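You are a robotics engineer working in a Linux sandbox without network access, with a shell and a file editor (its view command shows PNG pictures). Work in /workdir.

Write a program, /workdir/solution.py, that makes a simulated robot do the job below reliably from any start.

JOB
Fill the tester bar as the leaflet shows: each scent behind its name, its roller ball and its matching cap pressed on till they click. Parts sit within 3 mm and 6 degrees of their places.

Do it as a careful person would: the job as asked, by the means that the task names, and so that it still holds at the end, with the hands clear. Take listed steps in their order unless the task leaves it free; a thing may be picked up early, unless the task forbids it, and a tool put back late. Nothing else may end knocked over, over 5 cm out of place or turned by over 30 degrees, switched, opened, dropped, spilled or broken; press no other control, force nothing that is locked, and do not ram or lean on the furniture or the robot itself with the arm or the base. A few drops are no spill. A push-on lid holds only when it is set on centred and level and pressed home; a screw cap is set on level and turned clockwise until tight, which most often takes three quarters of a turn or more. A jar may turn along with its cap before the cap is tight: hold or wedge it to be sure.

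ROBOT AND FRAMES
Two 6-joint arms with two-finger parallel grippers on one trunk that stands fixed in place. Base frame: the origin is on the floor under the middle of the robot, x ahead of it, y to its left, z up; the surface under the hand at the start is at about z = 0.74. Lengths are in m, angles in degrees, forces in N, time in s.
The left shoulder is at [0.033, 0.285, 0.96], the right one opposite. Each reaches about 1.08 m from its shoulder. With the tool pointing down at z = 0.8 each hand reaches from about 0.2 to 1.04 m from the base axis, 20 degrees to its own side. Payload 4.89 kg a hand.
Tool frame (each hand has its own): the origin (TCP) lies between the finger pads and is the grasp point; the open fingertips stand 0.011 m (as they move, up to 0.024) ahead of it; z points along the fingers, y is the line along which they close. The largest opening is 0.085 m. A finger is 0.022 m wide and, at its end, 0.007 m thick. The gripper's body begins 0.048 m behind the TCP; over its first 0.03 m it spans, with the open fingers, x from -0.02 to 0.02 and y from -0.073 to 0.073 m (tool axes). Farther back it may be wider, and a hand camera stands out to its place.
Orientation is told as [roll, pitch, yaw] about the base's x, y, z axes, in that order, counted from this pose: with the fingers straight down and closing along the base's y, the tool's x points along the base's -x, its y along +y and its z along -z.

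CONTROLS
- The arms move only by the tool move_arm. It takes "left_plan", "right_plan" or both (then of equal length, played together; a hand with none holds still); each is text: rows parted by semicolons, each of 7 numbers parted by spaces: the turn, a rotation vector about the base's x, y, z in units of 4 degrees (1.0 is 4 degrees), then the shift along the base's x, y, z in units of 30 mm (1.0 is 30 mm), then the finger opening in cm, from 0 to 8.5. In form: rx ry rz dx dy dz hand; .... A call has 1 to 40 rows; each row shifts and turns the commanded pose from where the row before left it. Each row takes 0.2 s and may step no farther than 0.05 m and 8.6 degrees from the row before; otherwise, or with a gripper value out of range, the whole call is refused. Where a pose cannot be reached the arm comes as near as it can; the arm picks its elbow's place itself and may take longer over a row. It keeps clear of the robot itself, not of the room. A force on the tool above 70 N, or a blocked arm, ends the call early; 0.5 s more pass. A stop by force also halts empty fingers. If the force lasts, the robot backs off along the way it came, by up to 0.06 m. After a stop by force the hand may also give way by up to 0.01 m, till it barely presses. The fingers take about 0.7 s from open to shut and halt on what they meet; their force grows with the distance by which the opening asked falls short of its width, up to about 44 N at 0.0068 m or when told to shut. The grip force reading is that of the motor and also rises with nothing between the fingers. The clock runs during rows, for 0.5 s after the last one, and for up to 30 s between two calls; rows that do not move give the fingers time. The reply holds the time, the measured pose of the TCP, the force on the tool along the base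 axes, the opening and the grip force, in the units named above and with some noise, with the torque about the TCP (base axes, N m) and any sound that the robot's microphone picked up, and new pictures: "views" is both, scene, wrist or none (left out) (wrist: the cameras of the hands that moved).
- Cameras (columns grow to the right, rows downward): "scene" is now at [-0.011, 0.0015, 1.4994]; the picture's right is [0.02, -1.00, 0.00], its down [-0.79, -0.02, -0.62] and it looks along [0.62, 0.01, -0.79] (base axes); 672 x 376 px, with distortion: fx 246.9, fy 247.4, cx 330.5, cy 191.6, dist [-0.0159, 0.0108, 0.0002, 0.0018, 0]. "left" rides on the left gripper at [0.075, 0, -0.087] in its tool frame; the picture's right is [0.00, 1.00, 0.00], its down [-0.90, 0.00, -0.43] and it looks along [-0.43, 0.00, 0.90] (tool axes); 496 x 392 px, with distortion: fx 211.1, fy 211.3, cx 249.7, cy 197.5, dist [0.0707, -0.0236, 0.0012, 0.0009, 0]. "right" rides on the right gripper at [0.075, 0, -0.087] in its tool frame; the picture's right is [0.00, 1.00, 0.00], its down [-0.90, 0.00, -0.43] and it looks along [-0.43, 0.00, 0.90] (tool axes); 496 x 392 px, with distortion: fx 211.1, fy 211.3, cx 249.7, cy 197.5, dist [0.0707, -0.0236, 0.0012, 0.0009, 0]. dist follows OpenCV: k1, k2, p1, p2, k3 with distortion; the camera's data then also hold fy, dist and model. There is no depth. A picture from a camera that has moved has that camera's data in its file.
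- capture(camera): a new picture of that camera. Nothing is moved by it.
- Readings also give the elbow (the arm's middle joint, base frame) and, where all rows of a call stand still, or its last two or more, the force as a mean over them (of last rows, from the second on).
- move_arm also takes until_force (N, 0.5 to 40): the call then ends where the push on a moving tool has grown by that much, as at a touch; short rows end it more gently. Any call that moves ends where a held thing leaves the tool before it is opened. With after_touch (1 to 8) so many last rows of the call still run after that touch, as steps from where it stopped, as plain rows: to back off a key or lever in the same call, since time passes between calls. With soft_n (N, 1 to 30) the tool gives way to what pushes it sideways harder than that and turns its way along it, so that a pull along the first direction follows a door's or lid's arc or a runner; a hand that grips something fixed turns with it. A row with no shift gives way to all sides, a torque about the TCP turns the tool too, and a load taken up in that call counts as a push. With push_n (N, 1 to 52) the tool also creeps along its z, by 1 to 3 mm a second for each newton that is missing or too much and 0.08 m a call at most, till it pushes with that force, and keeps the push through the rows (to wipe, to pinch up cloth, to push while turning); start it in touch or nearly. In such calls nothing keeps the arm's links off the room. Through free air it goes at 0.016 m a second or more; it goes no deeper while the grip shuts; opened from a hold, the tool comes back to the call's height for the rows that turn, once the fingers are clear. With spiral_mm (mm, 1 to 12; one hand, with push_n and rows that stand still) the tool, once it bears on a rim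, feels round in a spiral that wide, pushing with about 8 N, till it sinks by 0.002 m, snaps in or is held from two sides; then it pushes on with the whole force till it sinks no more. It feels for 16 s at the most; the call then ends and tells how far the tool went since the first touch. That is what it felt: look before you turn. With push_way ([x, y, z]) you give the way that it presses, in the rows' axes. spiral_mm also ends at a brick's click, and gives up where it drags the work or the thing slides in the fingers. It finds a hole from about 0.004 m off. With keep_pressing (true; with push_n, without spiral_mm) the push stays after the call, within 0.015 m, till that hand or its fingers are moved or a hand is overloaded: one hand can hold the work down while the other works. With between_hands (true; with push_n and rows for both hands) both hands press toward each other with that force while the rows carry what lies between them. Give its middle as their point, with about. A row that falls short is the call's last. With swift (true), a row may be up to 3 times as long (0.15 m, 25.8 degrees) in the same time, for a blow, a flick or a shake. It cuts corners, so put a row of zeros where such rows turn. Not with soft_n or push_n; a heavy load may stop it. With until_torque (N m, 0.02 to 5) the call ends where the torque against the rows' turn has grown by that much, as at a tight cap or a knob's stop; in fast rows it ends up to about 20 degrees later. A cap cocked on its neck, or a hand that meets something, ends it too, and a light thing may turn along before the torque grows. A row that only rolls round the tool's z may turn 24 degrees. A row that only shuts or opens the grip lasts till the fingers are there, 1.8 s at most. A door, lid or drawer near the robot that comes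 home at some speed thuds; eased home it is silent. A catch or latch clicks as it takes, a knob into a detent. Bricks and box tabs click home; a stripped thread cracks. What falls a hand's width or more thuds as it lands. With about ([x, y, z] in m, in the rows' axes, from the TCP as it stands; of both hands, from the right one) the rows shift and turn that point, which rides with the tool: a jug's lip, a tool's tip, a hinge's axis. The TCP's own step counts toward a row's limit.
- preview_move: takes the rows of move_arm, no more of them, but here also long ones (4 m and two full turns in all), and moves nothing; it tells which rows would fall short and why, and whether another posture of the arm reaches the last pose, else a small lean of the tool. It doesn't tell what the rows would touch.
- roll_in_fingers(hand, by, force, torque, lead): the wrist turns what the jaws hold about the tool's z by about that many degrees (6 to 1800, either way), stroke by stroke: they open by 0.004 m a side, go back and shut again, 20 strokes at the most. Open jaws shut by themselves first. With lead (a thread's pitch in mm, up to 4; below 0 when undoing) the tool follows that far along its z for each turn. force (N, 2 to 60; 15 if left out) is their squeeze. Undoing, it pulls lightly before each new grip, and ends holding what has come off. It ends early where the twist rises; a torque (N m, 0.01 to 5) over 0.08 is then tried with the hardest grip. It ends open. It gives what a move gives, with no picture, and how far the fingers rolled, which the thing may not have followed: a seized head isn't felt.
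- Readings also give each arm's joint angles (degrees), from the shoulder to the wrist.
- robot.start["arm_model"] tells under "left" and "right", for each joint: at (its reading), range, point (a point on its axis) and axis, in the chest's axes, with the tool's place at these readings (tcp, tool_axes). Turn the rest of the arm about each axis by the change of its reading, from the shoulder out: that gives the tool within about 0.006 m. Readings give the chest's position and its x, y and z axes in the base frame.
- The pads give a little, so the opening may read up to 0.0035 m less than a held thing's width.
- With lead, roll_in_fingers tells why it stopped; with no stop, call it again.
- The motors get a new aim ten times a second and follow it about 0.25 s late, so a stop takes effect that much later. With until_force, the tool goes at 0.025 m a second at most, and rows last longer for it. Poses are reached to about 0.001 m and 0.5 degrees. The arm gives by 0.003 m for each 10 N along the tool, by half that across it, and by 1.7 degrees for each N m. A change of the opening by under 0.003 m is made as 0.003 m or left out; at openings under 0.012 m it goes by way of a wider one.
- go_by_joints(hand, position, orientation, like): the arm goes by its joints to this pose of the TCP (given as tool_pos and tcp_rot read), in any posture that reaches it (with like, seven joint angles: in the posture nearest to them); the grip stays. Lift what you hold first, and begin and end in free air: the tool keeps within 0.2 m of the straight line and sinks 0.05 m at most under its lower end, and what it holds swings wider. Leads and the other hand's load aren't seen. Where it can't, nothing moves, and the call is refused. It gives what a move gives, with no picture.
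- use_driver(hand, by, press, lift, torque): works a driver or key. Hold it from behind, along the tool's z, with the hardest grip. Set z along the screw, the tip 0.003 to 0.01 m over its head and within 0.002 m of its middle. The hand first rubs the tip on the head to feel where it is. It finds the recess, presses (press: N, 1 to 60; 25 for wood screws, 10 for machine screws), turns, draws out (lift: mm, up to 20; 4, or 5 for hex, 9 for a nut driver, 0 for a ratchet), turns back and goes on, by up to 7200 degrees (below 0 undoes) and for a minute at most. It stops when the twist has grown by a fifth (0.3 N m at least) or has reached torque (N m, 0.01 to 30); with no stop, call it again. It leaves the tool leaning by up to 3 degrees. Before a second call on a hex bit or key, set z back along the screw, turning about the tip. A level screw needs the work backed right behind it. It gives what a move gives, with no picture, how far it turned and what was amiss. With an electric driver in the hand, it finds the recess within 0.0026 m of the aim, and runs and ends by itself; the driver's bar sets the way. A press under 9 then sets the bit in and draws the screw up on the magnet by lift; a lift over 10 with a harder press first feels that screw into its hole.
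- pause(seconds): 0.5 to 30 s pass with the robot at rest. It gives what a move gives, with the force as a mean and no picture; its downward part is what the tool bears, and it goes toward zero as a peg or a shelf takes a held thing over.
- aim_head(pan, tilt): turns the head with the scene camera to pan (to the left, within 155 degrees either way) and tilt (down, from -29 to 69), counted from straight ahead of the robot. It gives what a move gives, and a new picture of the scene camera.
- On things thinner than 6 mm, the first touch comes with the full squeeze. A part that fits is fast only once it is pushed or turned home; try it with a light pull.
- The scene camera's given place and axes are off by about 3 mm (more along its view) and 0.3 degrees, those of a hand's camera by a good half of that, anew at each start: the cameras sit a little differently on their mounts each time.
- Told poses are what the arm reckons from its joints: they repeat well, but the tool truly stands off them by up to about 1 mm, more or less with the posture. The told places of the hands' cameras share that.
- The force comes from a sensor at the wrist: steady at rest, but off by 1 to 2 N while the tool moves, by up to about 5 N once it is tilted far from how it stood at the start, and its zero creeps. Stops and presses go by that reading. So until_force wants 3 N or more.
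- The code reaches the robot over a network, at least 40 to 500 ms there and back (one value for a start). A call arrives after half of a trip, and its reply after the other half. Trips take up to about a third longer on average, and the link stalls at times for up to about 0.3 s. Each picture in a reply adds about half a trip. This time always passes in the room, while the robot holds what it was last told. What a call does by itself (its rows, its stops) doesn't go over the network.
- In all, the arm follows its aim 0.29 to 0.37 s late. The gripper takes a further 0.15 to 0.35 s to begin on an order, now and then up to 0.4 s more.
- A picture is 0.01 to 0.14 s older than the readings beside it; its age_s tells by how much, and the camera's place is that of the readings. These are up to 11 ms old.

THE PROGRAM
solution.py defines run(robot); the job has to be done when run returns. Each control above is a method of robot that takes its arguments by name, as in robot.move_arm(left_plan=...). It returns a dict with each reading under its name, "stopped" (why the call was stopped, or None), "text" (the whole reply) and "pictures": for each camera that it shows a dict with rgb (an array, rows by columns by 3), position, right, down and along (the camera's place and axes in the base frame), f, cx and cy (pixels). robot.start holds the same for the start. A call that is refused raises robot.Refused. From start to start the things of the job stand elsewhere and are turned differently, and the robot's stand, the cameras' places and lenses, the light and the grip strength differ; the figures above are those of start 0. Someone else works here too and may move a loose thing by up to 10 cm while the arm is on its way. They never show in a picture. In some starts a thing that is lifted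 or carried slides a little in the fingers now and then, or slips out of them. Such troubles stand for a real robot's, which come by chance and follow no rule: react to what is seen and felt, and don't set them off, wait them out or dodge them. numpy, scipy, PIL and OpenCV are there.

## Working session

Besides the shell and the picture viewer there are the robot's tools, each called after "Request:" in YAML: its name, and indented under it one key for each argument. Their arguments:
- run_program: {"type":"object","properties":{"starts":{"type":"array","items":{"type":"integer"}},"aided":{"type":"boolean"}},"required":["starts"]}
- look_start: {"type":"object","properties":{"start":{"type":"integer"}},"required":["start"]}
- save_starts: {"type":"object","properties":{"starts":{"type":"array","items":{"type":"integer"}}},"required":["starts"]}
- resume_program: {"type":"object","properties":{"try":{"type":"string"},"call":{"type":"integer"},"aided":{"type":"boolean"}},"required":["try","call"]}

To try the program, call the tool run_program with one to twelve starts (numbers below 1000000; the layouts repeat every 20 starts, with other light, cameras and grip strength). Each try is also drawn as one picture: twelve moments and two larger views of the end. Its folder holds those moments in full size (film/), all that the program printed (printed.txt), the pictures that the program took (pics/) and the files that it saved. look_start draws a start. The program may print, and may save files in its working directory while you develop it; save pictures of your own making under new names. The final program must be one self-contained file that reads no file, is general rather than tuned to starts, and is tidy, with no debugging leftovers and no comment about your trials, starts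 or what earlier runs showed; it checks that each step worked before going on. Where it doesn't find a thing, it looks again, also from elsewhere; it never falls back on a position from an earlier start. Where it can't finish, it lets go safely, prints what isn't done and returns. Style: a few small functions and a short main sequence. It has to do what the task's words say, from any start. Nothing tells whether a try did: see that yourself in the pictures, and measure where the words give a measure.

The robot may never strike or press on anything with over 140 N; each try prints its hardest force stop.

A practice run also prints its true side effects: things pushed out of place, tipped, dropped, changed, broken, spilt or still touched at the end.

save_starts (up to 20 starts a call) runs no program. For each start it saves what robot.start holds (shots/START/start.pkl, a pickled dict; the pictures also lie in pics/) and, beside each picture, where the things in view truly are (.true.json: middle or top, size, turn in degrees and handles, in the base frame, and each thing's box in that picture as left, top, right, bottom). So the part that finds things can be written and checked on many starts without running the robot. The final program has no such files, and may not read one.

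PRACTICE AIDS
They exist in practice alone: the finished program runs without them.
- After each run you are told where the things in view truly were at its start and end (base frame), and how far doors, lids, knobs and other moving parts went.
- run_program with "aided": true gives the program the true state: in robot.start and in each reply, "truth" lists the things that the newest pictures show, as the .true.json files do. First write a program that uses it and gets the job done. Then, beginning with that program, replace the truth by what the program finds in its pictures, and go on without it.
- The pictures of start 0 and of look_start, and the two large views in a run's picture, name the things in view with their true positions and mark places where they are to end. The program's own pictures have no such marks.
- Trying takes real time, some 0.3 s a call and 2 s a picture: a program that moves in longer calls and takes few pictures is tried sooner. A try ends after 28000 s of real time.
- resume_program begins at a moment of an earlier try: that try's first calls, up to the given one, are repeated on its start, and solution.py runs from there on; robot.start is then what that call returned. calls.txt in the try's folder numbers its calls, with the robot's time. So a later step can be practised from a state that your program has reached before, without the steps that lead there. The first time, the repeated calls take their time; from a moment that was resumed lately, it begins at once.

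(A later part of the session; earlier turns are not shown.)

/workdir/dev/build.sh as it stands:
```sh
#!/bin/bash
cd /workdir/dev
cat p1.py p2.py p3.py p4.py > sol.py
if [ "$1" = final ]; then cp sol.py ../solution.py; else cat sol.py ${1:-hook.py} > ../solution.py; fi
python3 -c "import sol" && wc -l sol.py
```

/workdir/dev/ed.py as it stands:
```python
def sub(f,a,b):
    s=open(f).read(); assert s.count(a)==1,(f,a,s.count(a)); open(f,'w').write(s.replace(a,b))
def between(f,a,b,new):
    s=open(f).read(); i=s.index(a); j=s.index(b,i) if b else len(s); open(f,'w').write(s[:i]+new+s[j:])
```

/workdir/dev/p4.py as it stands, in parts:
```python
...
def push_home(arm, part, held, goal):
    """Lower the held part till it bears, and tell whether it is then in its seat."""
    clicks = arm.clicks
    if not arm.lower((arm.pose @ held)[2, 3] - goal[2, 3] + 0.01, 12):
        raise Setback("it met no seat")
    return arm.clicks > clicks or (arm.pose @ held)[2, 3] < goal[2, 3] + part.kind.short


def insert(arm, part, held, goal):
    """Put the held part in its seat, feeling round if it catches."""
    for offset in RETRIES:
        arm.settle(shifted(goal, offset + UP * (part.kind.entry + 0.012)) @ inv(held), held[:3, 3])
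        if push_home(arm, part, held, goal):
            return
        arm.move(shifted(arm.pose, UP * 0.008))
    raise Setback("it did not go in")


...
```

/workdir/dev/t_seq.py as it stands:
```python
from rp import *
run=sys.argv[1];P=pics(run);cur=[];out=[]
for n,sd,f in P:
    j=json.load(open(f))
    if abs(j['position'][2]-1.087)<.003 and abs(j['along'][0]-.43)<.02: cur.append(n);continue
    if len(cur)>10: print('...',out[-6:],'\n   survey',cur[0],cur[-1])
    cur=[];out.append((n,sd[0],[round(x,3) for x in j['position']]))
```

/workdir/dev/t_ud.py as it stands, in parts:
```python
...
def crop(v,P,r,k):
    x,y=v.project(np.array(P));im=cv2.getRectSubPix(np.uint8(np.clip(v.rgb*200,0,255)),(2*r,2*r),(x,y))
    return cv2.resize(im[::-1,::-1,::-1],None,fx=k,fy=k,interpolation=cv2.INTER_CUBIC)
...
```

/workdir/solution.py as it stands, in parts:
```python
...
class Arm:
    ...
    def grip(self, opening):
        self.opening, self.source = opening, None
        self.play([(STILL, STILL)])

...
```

Request:
run_program:
  starts: [84,91,80,49]
  aided: true

```text
start 84: the program ran to its end; ended at 373 s after 291 calls; force stops 0; side effects: none; picture: runs/019_start84/film.png
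truly, at the start (base frame, m): tester bar middle [0.592, -0.017, 0.757], turned -88.0 degrees; peony tester bottle middle [0.459, 0.049, 0.773], turned -53.0 degrees; rose tester bottle middle [0.451, 0.161, 0.773], turned 121.0 degrees; fern tester bottle middle [0.451, 0.211, 0.773], turned 43.0 degrees; lilac tester bottle middle [0.497, -0.071, 0.773], turned -156.0 degrees; lagoon tester bottle middle [0.759, 0.03, 0.773], turned -1.0 degrees; honey tester bottle middle [0.413, 0.106, 0.773], turned 40.0 degrees; blotter cup middle [0.773, -0.092, 0.784], turned 133.0 degrees; header card middle [0.795, 0.168, 0.809], turned -108.0 degrees; roller ball middle [0.74, -0.237, 0.757], turned -69.0 degrees; tester cap middle [0.689, -0.115, 0.756], turned -112.0 degrees; roller ball middle [0.757, -0.282, 0.757], turned -69.0 degrees; tester cap middle [0.698, -0.001, 0.756], turned -92.0 degrees; roller ball middle [0.697, -0.253, 0.757], turned -69.0 degrees; tester cap middle [0.685, 0.125, 0.751], turned 178.0 degrees; roller ball middle [0.714, -0.298, 0.757], turned -69.0 degrees
truly, at the end (base frame, m): tester bar middle [0.592, -0.013, 0.757], turned -87.0 degrees; peony tester bottle middle [0.459, 0.049, 0.773], turned -53.0 degrees; rose tester bottle middle [0.451, 0.161, 0.773], turned 121.0 degrees; fern tester bottle middle [0.451, 0.211, 0.773], turned 43.0 degrees; lilac tester bottle middle [0.497, -0.071, 0.773], turned -156.0 degrees; lagoon tester bottle middle [0.759, 0.03, 0.773], turned -1.0 degrees; honey tester bottle middle [0.413, 0.106, 0.773], turned 40.0 degrees; blotter cup middle [0.773, -0.092, 0.784], turned 133.0 degrees; header card middle [0.626, 0.011, 0.815], turned -87.0 degrees; tester cap middle [0.689, -0.115,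 0.756], turned -112.0 degrees; tester cap middle [0.698, -0.001, 0.756], turned -92.0 degrees; tester cap middle [0.685, 0.125, 0.751], turned 178.0 degrees; tester cap middle [0.761, -0.155, 0.751], turned 128.0 degrees; roller ball middle [0.654, -0.27, 0.757], turned -69.0 degrees; tester cap middle [0.715, -0.048, 0.756], turned -70.0 degrees; tester cap middle [0.674, 0.05, 0.756], turned -99.0 degrees
0 direct 5.9 0.627/0
1 plain 0.629/3 then 5.9 0.625/1
2 direct 6.5 0.627/0
3 plain 0.629/3 then 5.9 0.626/0
4 direct 6.5 0.627/0
5 plain 0.627/0 then 5.9 0.627/0
6 direct 5.9 0.625/2
7 plain 0.626/0 then 5.9 0.626/0
8 direct 5.9 0.627/0
9 plain 0.625/1 then 5.9 0.625/1
291 The tester bar is filled.

start 91: the program ran to its end; ended at 341 s after 274 calls; force stops 0; side effects: none; picture: runs/019_start91/film.png
truly, at the start (base frame, m): tester bar middle [0.601, -0.178, 0.757], turned -91.0 degrees; peony tester bottle middle [0.883, 0.024, 0.773], turned -72.0 degrees; rose tester bottle middle [0.76, -0.148, 0.773], turned -169.0 degrees; fern tester bottle middle [0.432, -0.116, 0.773], turned -105.0 degrees; lilac tester bottle middle [0.749, -0.101, 0.773], turned -94.0 degrees; lagoon tester bottle middle [0.763, -0.248, 0.773], turned -79.0 degrees; honey tester bottle middle [0.493, -0.104, 0.773], turned -90.0 degrees; blotter cup middle [0.452, -0.348, 0.784], turned -174.0 degrees; header card middle [0.761, 0.032, 0.809], turned -87.0 degrees; roller ball middle [0.697, -0.418, 0.757], turned -87.0 degrees; tester cap middle [0.686, -0.252, 0.756], turned -95.0 degrees; roller ball middle [0.699, -0.466, 0.757], turned -87.0 degrees; tester cap middle [0.685, -0.143, 0.756], turned -85.0 degrees; roller ball middle [0.651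, -0.42, 0.757], turned -87.0 degrees; tester cap middle [0.7, 0.005, 0.756], turned -92.0 degrees; roller ball middle [0.653, -0.468, 0.757], turned -87.0 degrees
truly, at the end (base frame, m): tester bar middle [0.601, -0.173, 0.757], turned -90.0 degrees; peony tester bottle middle [0.883, 0.024, 0.773], turned -72.0 degrees; rose tester bottle middle [0.76, -0.148, 0.773], turned -169.0 degrees; fern tester bottle middle [0.432, -0.116, 0.773], turned -105.0 degrees; lilac tester bottle middle [0.749, -0.101, 0.773], turned -94.0 degrees; lagoon tester bottle middle [0.763, -0.248, 0.773], turned -79.0 degrees; honey tester bottle middle [0.493, -0.104, 0.773], turned -90.0 degrees; blotter cup middle [0.452, -0.348, 0.784], turned -174.0 degrees; header card middle [0.639, -0.151, 0.815], turned -90.0 degrees; roller ball middle [0.697, -0.418, 0.757], turned -87.0 degrees; tester cap middle [0.686, -0.252, 0.756], turned -95.0 degrees; roller ball middle [0.699, -0.466, 0.757], turned -87.0 degrees; tester cap middle [0.685, -0.143, 0.756], turned -85.0 degrees; roller ball middle [0.651, -0.42, 0.757], turned -87.0 degrees; tester cap middle [0.7, 0.005, 0.756], turned -92.0 degrees; roller ball middle [0.653, -0.468, 0.757], turned -87.0 degrees
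0 direct 5.5 0.637/0
1 plain 0.638/0 then 6.1 0.637/0
2 direct 6.1 0.638/0
3 plain 0.640/3 then 6.1 0.637/0
4 direct 5.5 0.638/0
5 plain 0.635/3 then 6.1 0.639/2
6 direct 5.5 0.637/0
7 plain 0.635/2 then 6.1 0.639/2
8 direct 6.1 0.637/0
9 plain 0.639/3 then 6.1 0.636/1
274 The tester bar is filled.

start 80: the program ran to its end; ended at 340 s after 289 calls; force stops 0; side effects: none; picture: runs/019_start80/film.png
truly, at the start (base frame, m): tester bar middle [0.55, -0.015, 0.757], turned -90.0 degrees; peony tester bottle middle [0.428, -0.066, 0.773], turned 170.0 degrees; rose tester bottle middle [0.695, 0.025, 0.773], turned -100.0 degrees; fern tester bottle middle [0.626, 0.289, 0.773], turned 59.0 degrees; lilac tester bottle middle [0.343, 0.166, 0.773], turned 29.0 degrees; lagoon tester bottle middle [0.804, 0.212, 0.773], turned 34.0 degrees; honey tester bottle middle [0.424, -0.017, 0.773], turned -121.0 degrees; blotter cup middle [0.725, -0.273, 0.784], turned -141.0 degrees; header card middle [0.717, 0.172, 0.809], turned -86.0 degrees; roller ball middle [0.629, -0.251, 0.757], turned -67.0 degrees; tester cap middle [0.712, -0.037, 0.751], turned -18.0 degrees; roller ball middle [0.648, -0.295, 0.757], turned -67.0 degrees; tester cap middle [0.651, 0.025, 0.756], turned -87.0 degrees; roller ball middle [0.587, -0.268, 0.757], turned -67.0 degrees; tester cap middle [0.646, 0.14, 0.751], turned -129.0 degrees; roller ball middle [0.606, -0.313, 0.757], turned -67.0 degrees
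truly, at the end (base frame, m): tester bar middle [0.55, -0.014, 0.757], turned -90.0 degrees; peony tester bottle middle [0.428, -0.066, 0.773], turned 170.0 degrees; rose tester bottle middle [0.695, 0.025, 0.773], turned -100.0 degrees; fern tester bottle middle [0.626, 0.289, 0.773], turned 59.0 degrees; lilac tester bottle middle [0.343, 0.166, 0.773], turned 29.0 degrees; lagoon tester bottle middle [0.804, 0.212, 0.773], turned 34.0 degrees; honey tester bottle middle [0.424, -0.017, 0.773], turned -121.0 degrees; blotter cup middle [0.725, -0.273, 0.784], turned -141.0 degrees; header card middle [0.585, 0.008, 0.815], turned -90.0 degrees; roller ball middle [0.629, -0.251, 0.757], turned -67.0 degrees; tester cap middle [0.712, -0.037, 0.751], turned -18.0 degrees; roller ball middle [0.648, -0.295, 0.757], turned -67.0 degrees; tester cap middle [0.651, 0.025, 0.756], turned -87.0 degrees; roller ball middle [0.587, -0.268, 0.757], turned -67.0 degrees; tester cap middle [0.646, 0.14, 0.751], turned -129.0 degrees; roller ball middle [0.606, -0.313, 0.757], turned -67.0 degrees
0 direct 6.8 0.585/0
1 plain 0.585/0 then 6.1 0.585/0
2 direct 5.1 0.583/3
3 plain 0.586/0 then 6.1 0.585/0
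4 direct 6.1 0.586/0
5 plain 0.583/3 then 6.1 0.584/2
6 direct 6.1 0.584/1
7 plain 0.585/0 then 6.1 0.585/0
8 direct 6.1 0.583/3
9 plain 0.584/2 then 6.1 0.583/2
289 The tester bar is filled.

start 49: the program ran to its end; ended at 454 s after 283 calls; force stops 0; side effects: none; picture: runs/019_start49/film.png
truly, at the start (base frame, m): tester bar middle [0.609, -0.035, 0.757], turned -89.0 degrees; peony tester bottle middle [0.449, -0.006, 0.773], turned -138.0 degrees; rose tester bottle middle [0.346, 0.18, 0.773], turned -9.0 degrees; fern tester bottle middle [0.77, -0.056, 0.773], turned 119.0 degrees; lilac tester bottle middle [0.408, 0.167, 0.773], turned 89.0 degrees; lagoon tester bottle middle [0.778, 0.0, 0.773], turned -65.0 degrees; honey tester bottle middle [0.468, 0.101, 0.773], turned -54.0 degrees; blotter cup middle [0.487, -0.351, 0.784], turned 53.0 degrees; header card middle [0.783, 0.208, 0.809], turned -87.0 degrees; roller ball middle [0.688, -0.279, 0.757], turned -102.0 degrees; tester cap middle [0.723, -0.096, 0.756], turned -88.0 degrees; roller ball middle [0.678, -0.326, 0.757], turned -102.0 degrees; tester cap middle [0.715, 0.025, 0.756], turned -85.0 degrees; roller ball middle [0.643, -0.269, 0.757], turned -102.0 degrees; tester cap middle [0.719, 0.271, 0.751], turned 76.0 degrees; roller ball middle [0.633, -0.316, 0.757], turned -102.0 degrees
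truly, at the end (base frame, m): tester bar middle [0.61, -0.033, 0.757], turned -89.0 degrees; peony tester bottle middle [0.449, -0.006, 0.773], turned -138.0 degrees; rose tester bottle middle [0.346, 0.18, 0.773], turned -9.0 degrees; fern tester bottle middle [0.77, -0.056, 0.773], turned 119.0 degrees; lilac tester bottle middle [0.408, 0.167, 0.773], turned 89.0 degrees; lagoon tester bottle middle [0.778, 0.0, 0.773], turned -65.0 degrees; honey tester bottle middle [0.468, 0.101, 0.773], turned -54.0 degrees; blotter cup middle [0.487, -0.351, 0.784], turned 53.0 degrees; header card middle [0.645, -0.01, 0.815], turned -89.0 degrees; roller ball middle [0.688, -0.279, 0.757], turned -102.0 degrees; tester cap middle [0.723, -0.096, 0.756], turned -88.0 degrees; tester cap middle [0.715, 0.025, 0.756], turned -85.0 degrees; roller ball middle [0.643, -0.269, 0.757], turned -102.0 degrees; tester cap middle [0.719, 0.271, 0.751], turned 76.0 degrees; roller ball middle [0.633, -0.316, 0.757], turned -102.0 degrees; tester cap middle [0.689, -0.135, 0.756], turned -80.0 degrees
0 direct 6.4 0.646/0
1 plain 0.644/2 then 6.1 0.643/3
2 direct 6.4 0.645/0
3 plain 0.648/3 then 6.1 0.646/0
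4 direct 6.1 0.643/2
5 plain 0.646/0 then 6.1 0.645/0
6 direct 6.1 0.648/3
7 plain 0.648/3 then 6.1 0.645/0
8 direct 6.1 0.646/0
9 plain 0.648/3 then 6.1 0.646/0
283 The tester bar is filled.
```

```bash
cd /workdir/dev; python3 - <<'E'
from ed import *
sub('p4.py','''            if push_home(arm, part, held, goal):
                return
            break
''','''            if push_home(arm, part, held, goal):
                arm.grip(0.006)     # loose fingers keep the card upright while it settles
                return
            break
''')
E
./build.sh final; cp ../solution.py final_v3.py; diff final_v2.py final_v3.py; awk 'length>120' ../solution.py; grep -n "pickle\|open(" ../solution.py
```

```text
1147 sol.py
1001a1002
>                 arm.grip(0.006)     # loose fingers keep the card upright while it settles
```

Request:
run_program:
  starts: [112,113,114,115,116,117,118,119]

```text
start 112: the program ran to its end; ended at 1105 s after 567 calls; force stops 0; side effects: none; picture: runs/020_start112/film.png
truly, at the start (base frame, m): tester bar middle [0.59, -0.032, 0.757], turned -94.0 degrees; peony tester bottle middle [0.764, -0.091, 0.773], turned -156.0 degrees; rose tester bottle middle [0.493, -0.057, 0.773], turned 8.0 degrees; fern tester bottle middle [0.425, 0.166, 0.773], turned 71.0 degrees; lilac tester bottle middle [0.435, 0.226, 0.773], turned -137.0 degrees; lagoon tester bottle middle [0.46, 0.274, 0.773], turned 110.0 degrees; honey tester bottle middle [0.471, 0.182, 0.773], turned -105.0 degrees; blotter cup middle [0.766, -0.016, 0.784], turned -123.0 degrees; header card middle [0.814, 0.171, 0.809], turned -111.0 degrees; roller ball middle [0.622, -0.25, 0.757], turned -89.0 degrees; tester cap middle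 [0.719, -0.093, 0.756], turned -107.0 degrees; roller ball middle [0.623, -0.298, 0.757], turned -89.0 degrees; tester cap middle [0.705, 0.012, 0.756], turned -77.0 degrees; roller ball middle [0.576, -0.251, 0.757], turned -89.0 degrees; tester cap middle [0.685, 0.153, 0.751], turned 10.0 degrees; roller ball middle [0.577, -0.299, 0.757], turned -89.0 degrees
truly, at the end (base frame, m): tester bar middle [0.59, -0.031, 0.757], turned -94.0 degrees; peony tester bottle middle [0.595, 0.1, 0.783], turned -100.0 degrees; rose tester bottle middle [0.592, 0.057, 0.783], turned 80.0 degrees; fern tester bottle middle [0.589, 0.013, 0.783], turned 142.0 degrees; lilac tester bottle middle [0.586, -0.031, 0.783], turned -96.0 degrees; lagoon tester bottle middle [0.583, -0.075, 0.783], turned -179.0 degrees; honey tester bottle middle [0.58, -0.119, 0.783], turned -34.0 degrees; blotter cup middle [0.582, -0.165, 0.795], turned 158.0 degrees; header card middle [0.625, -0.011, 0.815], turned -94.0 degrees; tester cap middle [0.595, 0.1, 0.822], turned -51.0 degrees; tester cap middle [0.592, 0.057, 0.822], turned 54.0 degrees; tester cap middle [0.589, 0.013, 0.822], turned 163.0 degrees; tester cap middle [0.586, -0.031, 0.822], turned -31.0 degrees; tester cap middle [0.583, -0.075, 0.822], turned -4.0 degrees; tester cap middle [0.58, -0.119, 0.822], turned -19.0 degrees; rose box middle [0.615, 0.625, 0.777], turned -90.0 degrees
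The tester bar is filled.

start 113: the program ran to its end; ended at 1130 s after 581 calls; force stops 0; side effects: none; picture: runs/020_start113/film.png
truly, at the start (base frame, m): tester bar middle [0.606, -0.003, 0.757], turned -88.0 degrees; peony tester bottle middle [0.742, -0.072, 0.773], turned -137.0 degrees; rose tester bottle middle [0.405, 0.091, 0.773], turned 148.0 degrees; fern tester bottle middle [0.471, -0.088, 0.773], turned 26.0 degrees; lilac tester bottle middle [0.497, -0.027, 0.773], turned 146.0 degrees; lagoon tester bottle middle [0.491, 0.136, 0.773], turned 101.0 degrees; honey tester bottle middle [0.458, 0.091, 0.773], turned -63.0 degrees; blotter cup middle [0.758, -0.154, 0.784], turned 74.0 degrees; header card middle [0.748, 0.176, 0.809], turned -91.0 degrees; roller ball middle [0.751, -0.274, 0.757], turned -106.0 degrees; tester cap middle [0.772, -0.027, 0.756], turned -77.0 degrees; roller ball middle [0.738, -0.32, 0.757], turned -106.0 degrees; tester cap middle [0.731, 0.013, 0.756], turned -94.0 degrees; roller ball middle [0.707, -0.261, 0.757], turned -106.0 degrees; tester cap middle [0.686, 0.113, 0.756], turned -88.0 degrees; roller ball middle [0.694, -0.308, 0.757], turned -106.0 degrees
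truly, at the end (base frame, m): tester bar middle [0.606, -0.003, 0.757], turned -88.0 degrees; peony tester bottle middle [0.598, 0.129, 0.783], turned -105.0 degrees; rose tester bottle middle [0.599, 0.084, 0.783], turned 75.0 degrees; fern tester bottle middle [0.601, 0.041, 0.783], turned -62.0 degrees; lilac tester bottle middle [0.602, -0.003, 0.783], turned 73.0 degrees; lagoon tester bottle middle [0.604, -0.047, 0.783], turned 13.0 degrees; honey tester bottle middle [0.605, -0.091, 0.783], turned -136.0 degrees; blotter cup middle [0.612, -0.137, 0.795], turned 1.0 degrees; header card middle [0.643, 0.02, 0.815], turned -88.0 degrees; tester cap middle [0.598, 0.129, 0.822], turned -150.0 degrees; tester cap middle [0.599, 0.084, 0.822], turned 162.0 degrees; tester cap middle [0.601, 0.041, 0.822], turned 19.0 degrees; tester cap middle [0.602, -0.003, 0.822], turned -172.0 degrees; tester cap middle [0.604, -0.047, 0.822], turned -136.0 degrees; tester cap middle [0.605, -0.091, 0.822], turned -109.0 degrees; rose box middle [0.615, 0.625, 0.777], turned -90.0 degrees
The tester bar is filled.

start 114: the program ran to its end; ended at 1343 s after 864 calls; force stops 0; side effects: none; picture: runs/020_start114/film.png
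truly, at the start (base frame, m): tester bar middle [0.561, 0.034, 0.757], turned -90.0 degrees; peony tester bottle middle [0.874, 0.235, 0.773], turned -90.0 degrees; rose tester bottle middle [0.475, 0.1, 0.773], turned -166.0 degrees; fern tester bottle middle [0.394, 0.026, 0.773], turned -162.0 degrees; lilac tester bottle middle [0.67, 0.321, 0.773], turned -88.0 degrees; lagoon tester bottle middle [0.372, 0.134, 0.773], turned 3.0 degrees; honey tester bottle middle [0.55, 0.327, 0.773], turned 83.0 degrees; blotter cup middle [0.591, -0.303, 0.784], turned 73.0 degrees; header card middle [0.712, 0.235, 0.809], turned -90.0 degrees; roller ball middle [0.656, -0.174, 0.757], turned -89.0 degrees; tester cap middle [0.709, -0.023, 0.751], turned -78.0 degrees; roller ball middle [0.657, -0.222, 0.757], turned -89.0 degrees; tester cap middle [0.654, -0.038, 0.756], turned -114.0 degrees; roller ball middle [0.61, -0.175, 0.757], turned -89.0 degrees; tester cap middle [0.646, 0.18, 0.756], turned -83.0 degrees; roller ball middle [0.611, -0.223, 0.757], turned -89.0 degrees
truly, at the end (base frame, m): tester bar middle [0.561, 0.034, 0.757], turned -90.0 degrees; peony tester bottle middle [0.557, 0.167, 0.783], turned -105.0 degrees; rose tester bottle middle [0.557, 0.122, 0.783], turned 119.0 degrees; fern tester bottle middle [0.557, 0.078, 0.783], turned 123.0 degrees; lilac tester bottle middle [0.557, 0.034, 0.783], turned -162.0 degrees; lagoon tester bottle middle [0.558, -0.01, 0.783], turned -72.0 degrees; honey tester bottle middle [0.558, -0.054, 0.783], turned 83.0 degrees; blotter cup middle [0.564, -0.099, 0.795], turned -2.0 degrees; header card middle [0.597, 0.057, 0.815], turned -90.0 degrees; tester cap middle [0.557, 0.167, 0.822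], turned -5.0 degrees; tester cap middle [0.557, 0.122, 0.822], turned 172.0 degrees; tester cap middle [0.557, 0.078, 0.822], turned 4.0 degrees; tester cap middle [0.557, 0.034, 0.822], turned -147.0 degrees; tester cap middle [0.558, -0.01, 0.822], turned -160.0 degrees; tester cap middle [0.558, -0.054, 0.822], turned -151.0 degrees; clear cover middle [0.585, 0.447, 0.777], turned 0.0 degrees
honey roller ball: stopped in row 5 (left hand): the held thing left the tool; the commanded pose is now the measured one
honey cap: it did not go in
The tester bar is filled.

start 115: the program ran to its end; ended at 1079 s after 602 calls; force stops 0; side effects: none; picture: runs/020_start115/film.png
truly, at the start (base frame, m): tester bar middle [0.65, -0.065, 0.757], turned -90.0 degrees; peony tester bottle middle [0.76, 0.122, 0.773], turned 117.0 degrees; rose tester bottle middle [0.552, 0.193, 0.773], turned -24.0 degrees; fern tester bottle middle [0.54, 0.006, 0.773], turned 88.0 degrees; lilac tester bottle middle [0.784, 0.236, 0.773], turned -42.0 degrees; honey tester bottle middle [0.559, 0.099, 0.773], turned -165.0 degrees; blotter cup middle [0.535, -0.071, 0.784], turned 62.0 degrees; header card middle [0.821, 0.113, 0.809], turned -85.0 degrees; roller ball middle [0.631, -0.284, 0.757], turned -78.0 degrees; tester cap middle [0.745, -0.172, 0.756], turned -85.0 degrees; roller ball middle [0.641, -0.331, 0.757], turned -78.0 degrees; tester cap middle [0.735, -0.051, 0.756], turned -99.0 degrees; roller ball middle [0.586, -0.294, 0.757], turned -78.0 degrees; tester cap middle [0.754, 0.058, 0.756], turned -94.0 degrees; roller ball middle [0.596, -0.341, 0.757], turned -78.0 degrees; tester cap middle [0.71, -0.256, 0.751], turned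 -10.0 degrees
truly, at the end (base frame, m): tester bar middle [0.65, -0.065, 0.757], turned -90.0 degrees; peony tester bottle middle [0.646, 0.067, 0.783], turned 117.0 degrees; rose tester bottle middle [0.646, 0.023, 0.783], turned 50.0 degrees; fern tester bottle middle [0.646, -0.022, 0.783], turned -33.0 degrees; lilac tester bottle middle [0.646, -0.065, 0.783], turned 108.0 degrees; lagoon tester bottle middle [0.646, -0.109, 0.783], turned -99.0 degrees; honey tester bottle middle [0.646, -0.153, 0.783], turned -91.0 degrees; blotter cup middle [0.651, -0.199, 0.795], turned -14.0 degrees; header card middle [0.686, -0.043, 0.815], turned -90.0 degrees; tester cap middle [0.646, 0.067, 0.822], turned -10.0 degrees; tester cap middle [0.646, 0.023, 0.822], turned 170.0 degrees; tester cap middle [0.646, -0.022, 0.822], turned -26.0 degrees; tester cap middle [0.646, -0.065, 0.822], turned -4.0 degrees; tester cap middle [0.646, -0.109, 0.822], turned -17.0 degrees; tester cap middle [0.646, -0.153, 0.822], turned -20.0 degrees; rose box middle [0.665, 0.575, 0.777], turned -90.0 degrees
The tester bar is filled.

start 116: the program ran to its end; ended at 1099 s after 635 calls; force stops 0; side effects: none; picture: runs/020_start116/film.png
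truly, at the start (base frame, m): tester bar middle [0.588, 0.021, 0.757], turned -89.0 degrees; peony tester bottle middle [0.502, 0.016, 0.773], turned -81.0 degrees; rose tester bottle middle [0.669, 0.154, 0.773], turned 141.0 degrees; fern tester bottle middle [0.473, 0.191, 0.773], turned -2.0 degrees; lilac tester bottle middle [0.823, 0.292, 0.773], turned 70.0 degrees; lagoon tester bottle middle [0.741, -0.031, 0.773], turned 34.0 degrees; honey tester bottle middle [0.471, 0.145, 0.773], turned 133.0 degrees; blotter cup middle [0.755, -0.126, 0.784], turned -56.0 degrees; header card middle [0.747, 0.258, 0.809], turned -93.0 degrees; roller ball middle [0.73, -0.229, 0.757], turned -104.0 degrees; tester cap middle [0.672, -0.04, 0.756], turned -62.0 degrees; roller ball middle [0.718, -0.276, 0.757], turned -104.0 degrees; tester cap middle [0.75, 0.054, 0.756], turned -98.0 degrees; roller ball middle [0.685, -0.218, 0.757], turned -104.0 degrees; tester cap middle [0.757, 0.126, 0.751], turned 31.0 degrees; roller ball middle [0.674, -0.264, 0.757], turned -104.0 degrees
truly, at the end (base frame, m): tester bar middle [0.588, 0.021, 0.757], turned -89.0 degrees; peony tester bottle middle [0.583, 0.153, 0.783], turned -80.0 degrees; rose tester bottle middle [0.583, 0.109, 0.783], turned 51.0 degrees; fern tester bottle middle [0.584, 0.065, 0.783], turned -151.0 degrees; lilac tester bottle middle [0.584, 0.021, 0.783], turned -4.0 degrees; lagoon tester bottle middle [0.585, -0.023, 0.783], turned -40.0 degrees; honey tester bottle middle [0.585, -0.067, 0.783], turned 59.0 degrees; blotter cup middle [0.591, -0.113, 0.795], turned -131.0 degrees; header card middle [0.622, 0.043, 0.815], turned -89.0 degrees; tester cap middle [0.583, 0.153, 0.822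], turned -137.0 degrees; tester cap middle [0.583, 0.109, 0.822], turned -173.0 degrees; tester cap middle [0.584, 0.065, 0.822], turned -177.0 degrees; tester cap middle [0.584, 0.021, 0.822], turned 170.0 degrees; tester cap middle [0.585, -0.023, 0.822], turned -152.0 degrees; tester cap middle [0.585, -0.067, 0.822], turned -178.0 degrees; clear cover middle [0.635, 0.447, 0.777], turned 0.0 degrees
The tester bar is filled.

start 117: the program ran to its end; ended at 1204 s after 727 calls; force stops 0; side effects: none; picture: runs/020_start117/film.png
truly, at the start (base frame, m): tester bar middle [0.6, -0.065, 0.757], turned -90.0 degrees; peony tester bottle middle [0.712, 0.193, 0.773], turned -166.0 degrees; rose tester bottle middle [0.753, -0.126, 0.773], turned 146.0 degrees; fern tester bottle middle [0.468, -0.154, 0.773], turned -179.0 degrees; lilac tester bottle middle [0.515, -0.086, 0.773], turned -130.0 degrees; lagoon tester bottle middle [0.489, -0.029, 0.773], turned -108.0 degrees; honey tester bottle middle [0.461, 0.06, 0.773], turned -102.0 degrees; blotter cup middle [0.764, -0.212, 0.784], turned 158.0 degrees; header card middle [0.807, 0.16, 0.809], turned -80.0 degrees; roller ball middle [0.6, -0.29, 0.757], turned -81.0 degrees; tester cap middle [0.742, -0.058, 0.756], turned -92.0 degrees; roller ball middle [0.608, -0.337, 0.757], turned -81.0 degrees; tester cap middle [0.697, -0.037, 0.756], turned -66.0 degrees; roller ball middle [0.555, -0.297, 0.757], turned -81.0 degrees; tester cap middle [0.733, 0.115, 0.751], turned 37.0 degrees; roller ball middle [0.562, -0.345, 0.757], turned -81.0 degrees
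truly, at the end (base frame, m): tester bar middle [0.6, -0.065, 0.757], turned -90.0 degrees; peony tester bottle middle [0.596, 0.067, 0.783], turned -166.0 degrees; rose tester bottle middle [0.596, 0.023, 0.783], turned 117.0 degrees; fern tester bottle middle [0.596, -0.021, 0.783], turned -104.0 degrees; lilac tester bottle middle [0.596, -0.065, 0.783], turned -174.0 degrees; lagoon tester bottle middle [0.596, -0.109, 0.783], turned 177.0 degrees; honey tester bottle middle [0.596, -0.153, 0.783], turned -28.0 degrees; blotter cup middle [0.601, -0.198, 0.795], turned 83.0 degrees; header card middle [0.638, -0.043, 0.815], turned -90.0 degrees; tester cap middle [0.596, 0.067, 0.822], turned -123.0 degrees; tester cap middle [0.596, 0.023, 0.822], turned 8.0 degrees; tester cap middle [0.596, -0.021, 0.822], turned -168.0 degrees; tester cap middle [0.596, -0.065, 0.822], turned 25.0 degrees; tester cap middle [0.596, -0.109, 0.822], turned 178.0 degrees; tester cap middle [0.596, -0.153, 0.822], turned 8.0 degrees; rose box middle [0.615, 0.575, 0.777], turned -90.0 degrees
peony cap: it is not where it was
The tester bar is filled.

start 118: the program ran to its end; ended at 1361 s after 682 calls; force stops 0; side effects: none; picture: runs/020_start118/film.png
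truly, at the start (base frame, m): tester bar middle [0.594, -0.111, 0.757], turned -85.0 degrees; peony tester bottle middle [0.781, -0.058, 0.773], turned 46.0 degrees; rose tester bottle middle [0.446, 0.152, 0.773], turned 175.0 degrees; fern tester bottle middle [0.494, -0.138, 0.773], turned -126.0 degrees; lilac tester bottle middle [0.406, 0.063, 0.773], turned 130.0 degrees; honey tester bottle middle [0.897, 0.045, 0.773], turned 83.0 degrees; blotter cup middle [0.489, -0.339, 0.784], turned -96.0 degrees; header card middle [0.762, 0.085, 0.809], turned -90.0 degrees; roller ball middle [0.723, -0.353, 0.757], turned -86.0 degrees; tester cap middle [0.716, -0.188, 0.751], turned -45.0 degrees; roller ball middle [0.725, -0.401, 0.757], turned -86.0 degrees; tester cap middle [0.742, -0.106, 0.756], turned -104.0 degrees; roller ball middle [0.677, -0.356, 0.757], turned -86.0 degrees; tester cap middle [0.707, 0.02, 0.751], turned 30.0 degrees; roller ball middle [0.68, -0.403, 0.757], turned -86.0 degrees; tester cap middle [0.705, -0.277, 0.751], turned -90.0 degrees
truly, at the end (base frame, m): tester bar middle [0.594, -0.111, 0.757], turned -85.0 degrees; peony tester bottle middle [0.58, 0.021, 0.783], turned 62.0 degrees; rose tester bottle middle [0.583, -0.023, 0.783], turned 105.0 degrees; fern tester bottle middle [0.587, -0.067, 0.783], turned 166.0 degrees; lilac tester bottle middle [0.59, -0.112, 0.783], turned 57.0 degrees; lagoon tester bottle middle [0.594, -0.155, 0.783], turned 78.0 degrees; honey tester bottle middle [0.597, -0.199, 0.783], turned 163.0 degrees; blotter cup middle [0.607, -0.243, 0.795], turned -167.0 degrees; header card middle [0.628, -0.086, 0.815], turned -85.0 degrees; tester cap middle [0.58, 0.021, 0.822],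 turned -147.0 degrees; roller ball middle [0.587, -0.067, 0.82], turned -157.0 degrees; tester cap middle [0.583, -0.023, 0.822], turned -159.0 degrees; roller ball middle [0.59, -0.112, 0.82], turned -106.0 degrees; tester cap middle [0.587, -0.067, 0.822], turned 7.0 degrees; tester cap middle [0.59, -0.112, 0.822], turned -164.0 degrees; tester cap middle [0.594, -0.155, 0.822], turned 152.0 degrees
The tester bar is filled.

start 119: the program ran to its end; ended at 1532 s after 1011 calls; force stops 0; side effects: none; picture: runs/020_start119/film.png
truly, at the start (base frame, m): tester bar middle [0.618, -0.031, 0.757], turned -88.0 degrees; peony tester bottle middle [0.388, 0.227, 0.773], turned 34.0 degrees; rose tester bottle middle [0.71, 0.192, 0.773], turned 99.0 degrees; fern tester bottle middle [0.502, -0.02, 0.773], turned 98.0 degrees; lilac tester bottle middle [0.616, 0.167, 0.773], turned 78.0 degrees; lagoon tester bottle middle [0.494, 0.032, 0.773], turned 6.0 degrees; honey tester bottle middle [0.857, 0.183, 0.773], turned -28.0 degrees; blotter cup middle [0.76, -0.01, 0.784], turned -33.0 degrees; header card middle [0.766, 0.199, 0.809], turned -84.0 degrees; roller ball middle [0.71, -0.246, 0.757], turned -78.0 degrees; tester cap middle [0.735, -0.096, 0.756], turned -90.0 degrees; roller ball middle [0.72, -0.293, 0.757], turned -78.0 degrees; tester cap middle [0.699, 0.014, 0.756], turned -88.0 degrees; roller ball middle [0.665, -0.256, 0.757], turned -78.0 degrees; tester cap middle [0.7, 0.141, 0.756], turned -90.0 degrees; roller ball middle [0.675, -0.303, 0.757], turned -78.0 degrees
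truly, at the end (base frame, m): tester bar middle [0.618, -0.031, 0.757], turned -88.0 degrees; peony tester bottle middle [0.611, 0.101, 0.783], turned 36.0 degrees; rose tester bottle middle [0.612, 0.057, 0.783], turned 26.0 degrees; fern tester bottle middle [0.613, 0.013, 0.783], turned 72.0 degrees; lilac tester bottle middle [0.614, -0.031, 0.783], turned -41.0 degrees; lagoon tester bottle middle [0.616, -0.075, 0.783], turned -66.0 degrees; honey tester bottle middle [0.617, -0.118, 0.783], turned -39.0 degrees; blotter cup middle [0.624, -0.164, 0.795], turned -107.0 degrees; header card middle [0.652, -0.008, 0.815], turned -88.0 degrees; tester cap middle [0.611, 0.101, 0.822], turned -105.0 degrees; tester cap middle [0.612, 0.057, 0.822], turned -162.0 degrees; tester cap middle [0.613, 0.013, 0.822], turned 1.0 degrees; tester cap middle [0.614, -0.031, 0.822], turned 15.0 degrees; tester cap middle [0.616, -0.075, 0.822], turned -178.0 degrees; tester cap middle [0.617, -0.118, 0.822], turned -90.0 degrees; rose box middle [0.615, 0.625, 0.777], turned -90.0 degrees
rose roller ball: stopped in row 4 (right hand): the held thing left the tool; the commanded pose is now the measured one
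honey roller ball: it is not to be seen
honey roller ball: no hand can get at it
honey roller ball: it is not to be seen
The tester bar is filled.
```

```bash
cd /workdir/dev; python3 t_seq.py 020_start114; python3 t_seq.py 020_start119; cd ..; python3 - <<'E'
from PIL import Image, ImageDraw
import glob,os
W=Image.new('RGB',(4*496,2*300))
for k,s in enumerate(range(112,120)):
    fs=sorted(glob.glob(f'runs/020_start{s}/pics/*.png'),key=lambda f:int(os.path.basename(f).split('_')[0]))
    i=Image.open(fs[-2]).convert('RGB').rotate(180).crop((90,90,406,281)).resize((496,300),Image.LANCZOS); ImageDraw.Draw(i).text((5,285),f'{s}',fill=(0,0,255))
    W.paste(i,((k%4)*496,(k//4)*300))
W.save('/tmp/a.png')
E
```

```text
... [(9, 'l', [0.515, -0.012, 0.987]), (12, 'l', [0.516, 0.089, 0.987]), (18, 'r', [0.487, 0.036, 1.078]), (20, 'r', [0.496, 0.036, 0.987]), (23, 'r', [0.516, -0.015, 0.987]), (25, 'r', [0.516, 0.085, 0.987])] 
   survey 29 106
... [(323, 'l', [0.483, 0.035, 1.041]), (345, 'l', [0.497, -0.34, 1.041]), (348, 'l', [0.501, -0.186, 0.921]), (354, 'l', [0.483, -0.009, 1.041]), (374, 'l', [0.515, -0.27, 1.041]), (377, 'l', [0.559, -0.121, 0.92])] 
   survey 384 457
... [(680, 'r', [0.4, 0.15, 0.969]), (683, 'r', [0.403, 0.036, 1.069]), (685, 'r', [0.403, 0.036, 0.934]), (698, 'r', [0.4, 0.135, 1.042]), (701, 'r', [0.324, -0.001, 0.921]), (708, 'r', [0.481, -0.054, 1.043])] 
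   survey 769 841
... [(8, 'l', [0.583, -0.079, 0.987]), (11, 'l', [0.583, 0.022, 0.986]), (18, 'r', [0.542, -0.031, 1.078]), (20, 'r', [0.552, -0.03, 0.988]), (23, 'r', [0.571, -0.082, 0.987]), (25, 'r', [0.571, 0.02, 0.988])] 
   survey 29 114
... [(233, 'l', [0.539, -0.118, 1.042]), (246, 'r', [0.585, -0.138, 1.042]), (250, 'r', [0.546, -0.287, 0.921]), (256, 'r', [0.532, 0.101, 1.042]), (275, 'r', [0.675, -0.117, 1.043]), (279, 'r', [0.637, -0.267, 0.922])] 
   survey 287 359
... [(383, 'r', [0.629, -0.18, 1.042]), (386, 'r', [0.554, -0.316, 0.921]), (393, 'r', [0.54, -0.033, 1.042]), (405, 'r', [0.578, -0.401, 1.042]), (408, 'r', [0.622, -0.253, 0.921]), (415, 'r', [0.54, -0.076, 1.041])] 
   survey 434 580
... [(405, 'r', [0.578, -0.401, 1.042]), (408, 'r', [0.622, -0.253, 0.921]), (415, 'r', [0.54, -0.076, 1.041]), (584, 'r', [0.662, -0.124, 1.043]), (587, 'r', [0.588, -0.259, 0.921]), (594, 'r', [0.536, 0.056, 1.042])] 
   survey 612 755
```

View /tmp/a.png

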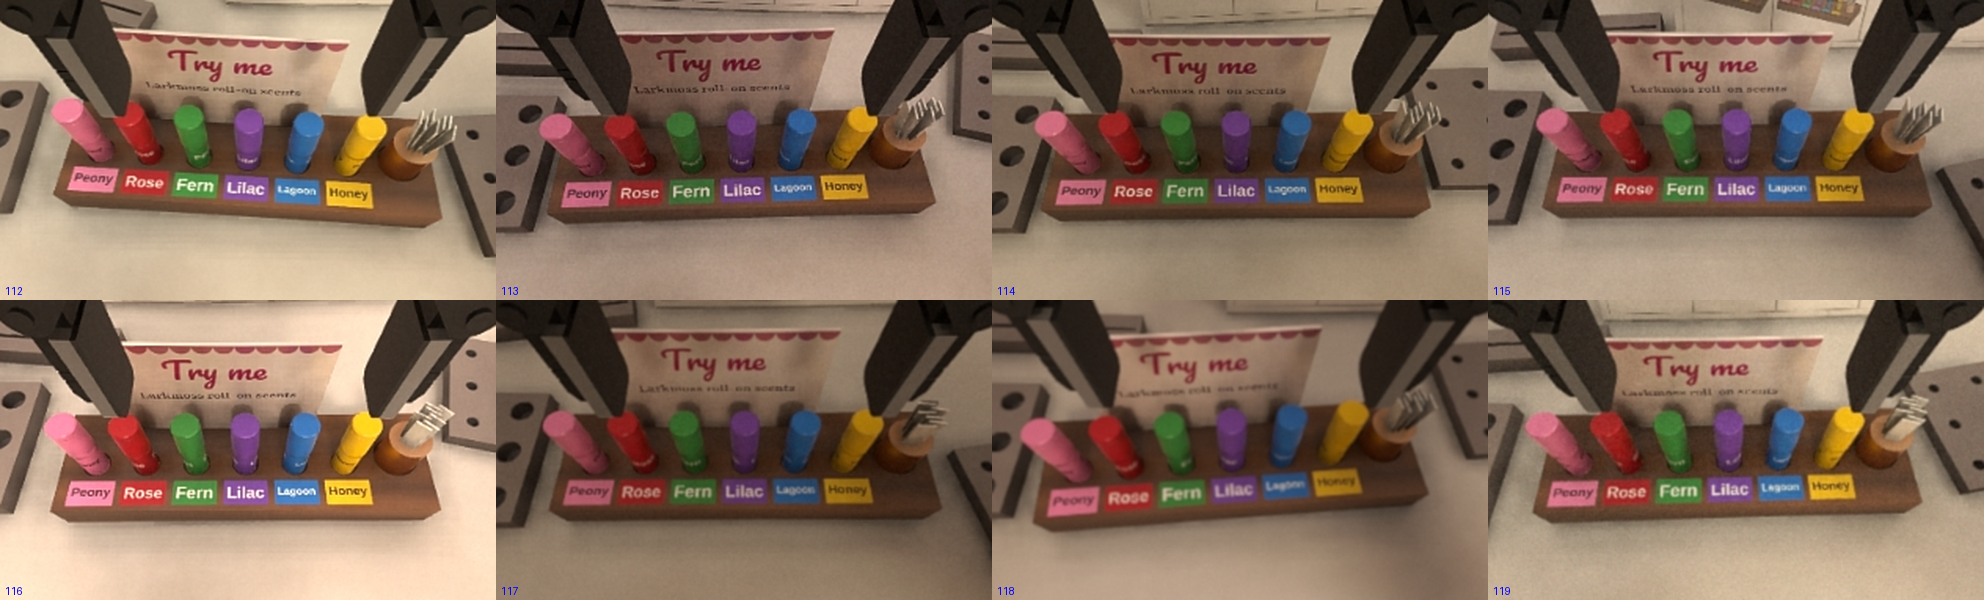

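```bash
cd /workdir; ls runs/020_start114/pics/*.png | xargs -n1 basename | sort -n | awk -F_ '$1>655 && ($1<770 || $1>841)' | tr '\n' ' '; echo; ls runs/020_start119/pics/*.png | xargs -n1 basename | sort -n | awk -F_ '$1>755' | tr '\n' ' '; cat > dev/mo.py <<'E'
import sys,glob
from PIL import Image, ImageDraw
it=[a.split(':') for a in sys.argv[1:]];c=4
W=Image.new('RGB',(c*496,((len(it)+c-1)//c)*392))
for k,(s,n) in enumerate(it):
    f=sorted(glob.glob(f'/workdir/runs/*_start{s}/pics/{int(n):03d}_*.png'))
    if not f: continue
    i=Image.open(f[-1]).convert('RGB'); ImageDraw.Draw(i).text((5,5),f'{s} {n}',fill=(0,0,255));W.paste(i,((k%c)*496,(k//c)*392))
W.save('/tmp/a.png')
E
```

```text
661_right.png 663_right.png 676_right.png 680_right.png 683_right.png 685_right.png 698_right.png 701_right.png 708_right.png 769_right.png 843_left.png 846_left.png 852_left.png 870_right.png 873_right.png 880_right.png 890_left.png 893_left.png 899_left.png 916_left.png 918_left.png 920_left.png 
757_right.png 760_right.png 773_right.png 777_right.png 780_right.png 783_right.png 801_right.png 811_right.png 814_right.png 820_right.png 839_right.png 842_right.png 849_right.png 867_right.png 870_right.png 877_right.png 895_right.png 898_right.png 904_right.png 921_right.png 924_right.png 931_right.png 953_right.png 956_right.png 969_right.png 973_right.png 976_right.png 979_right.png 991_right.png 994_right.png 1001_right.png 1019_right.png 1022_right.png 1028_right.png 1040_left.png 1043_left.png 1050_left.png 1065_left.png 1068_left.png 1071_left.png 
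```

```bash
cd /workdir; python3 dev/mo.py 114:663 114:676 114:680 114:685 114:701 114:708 114:843 114:846 114:852 119:279 119:757 119:760
```

```text
(no output)
```

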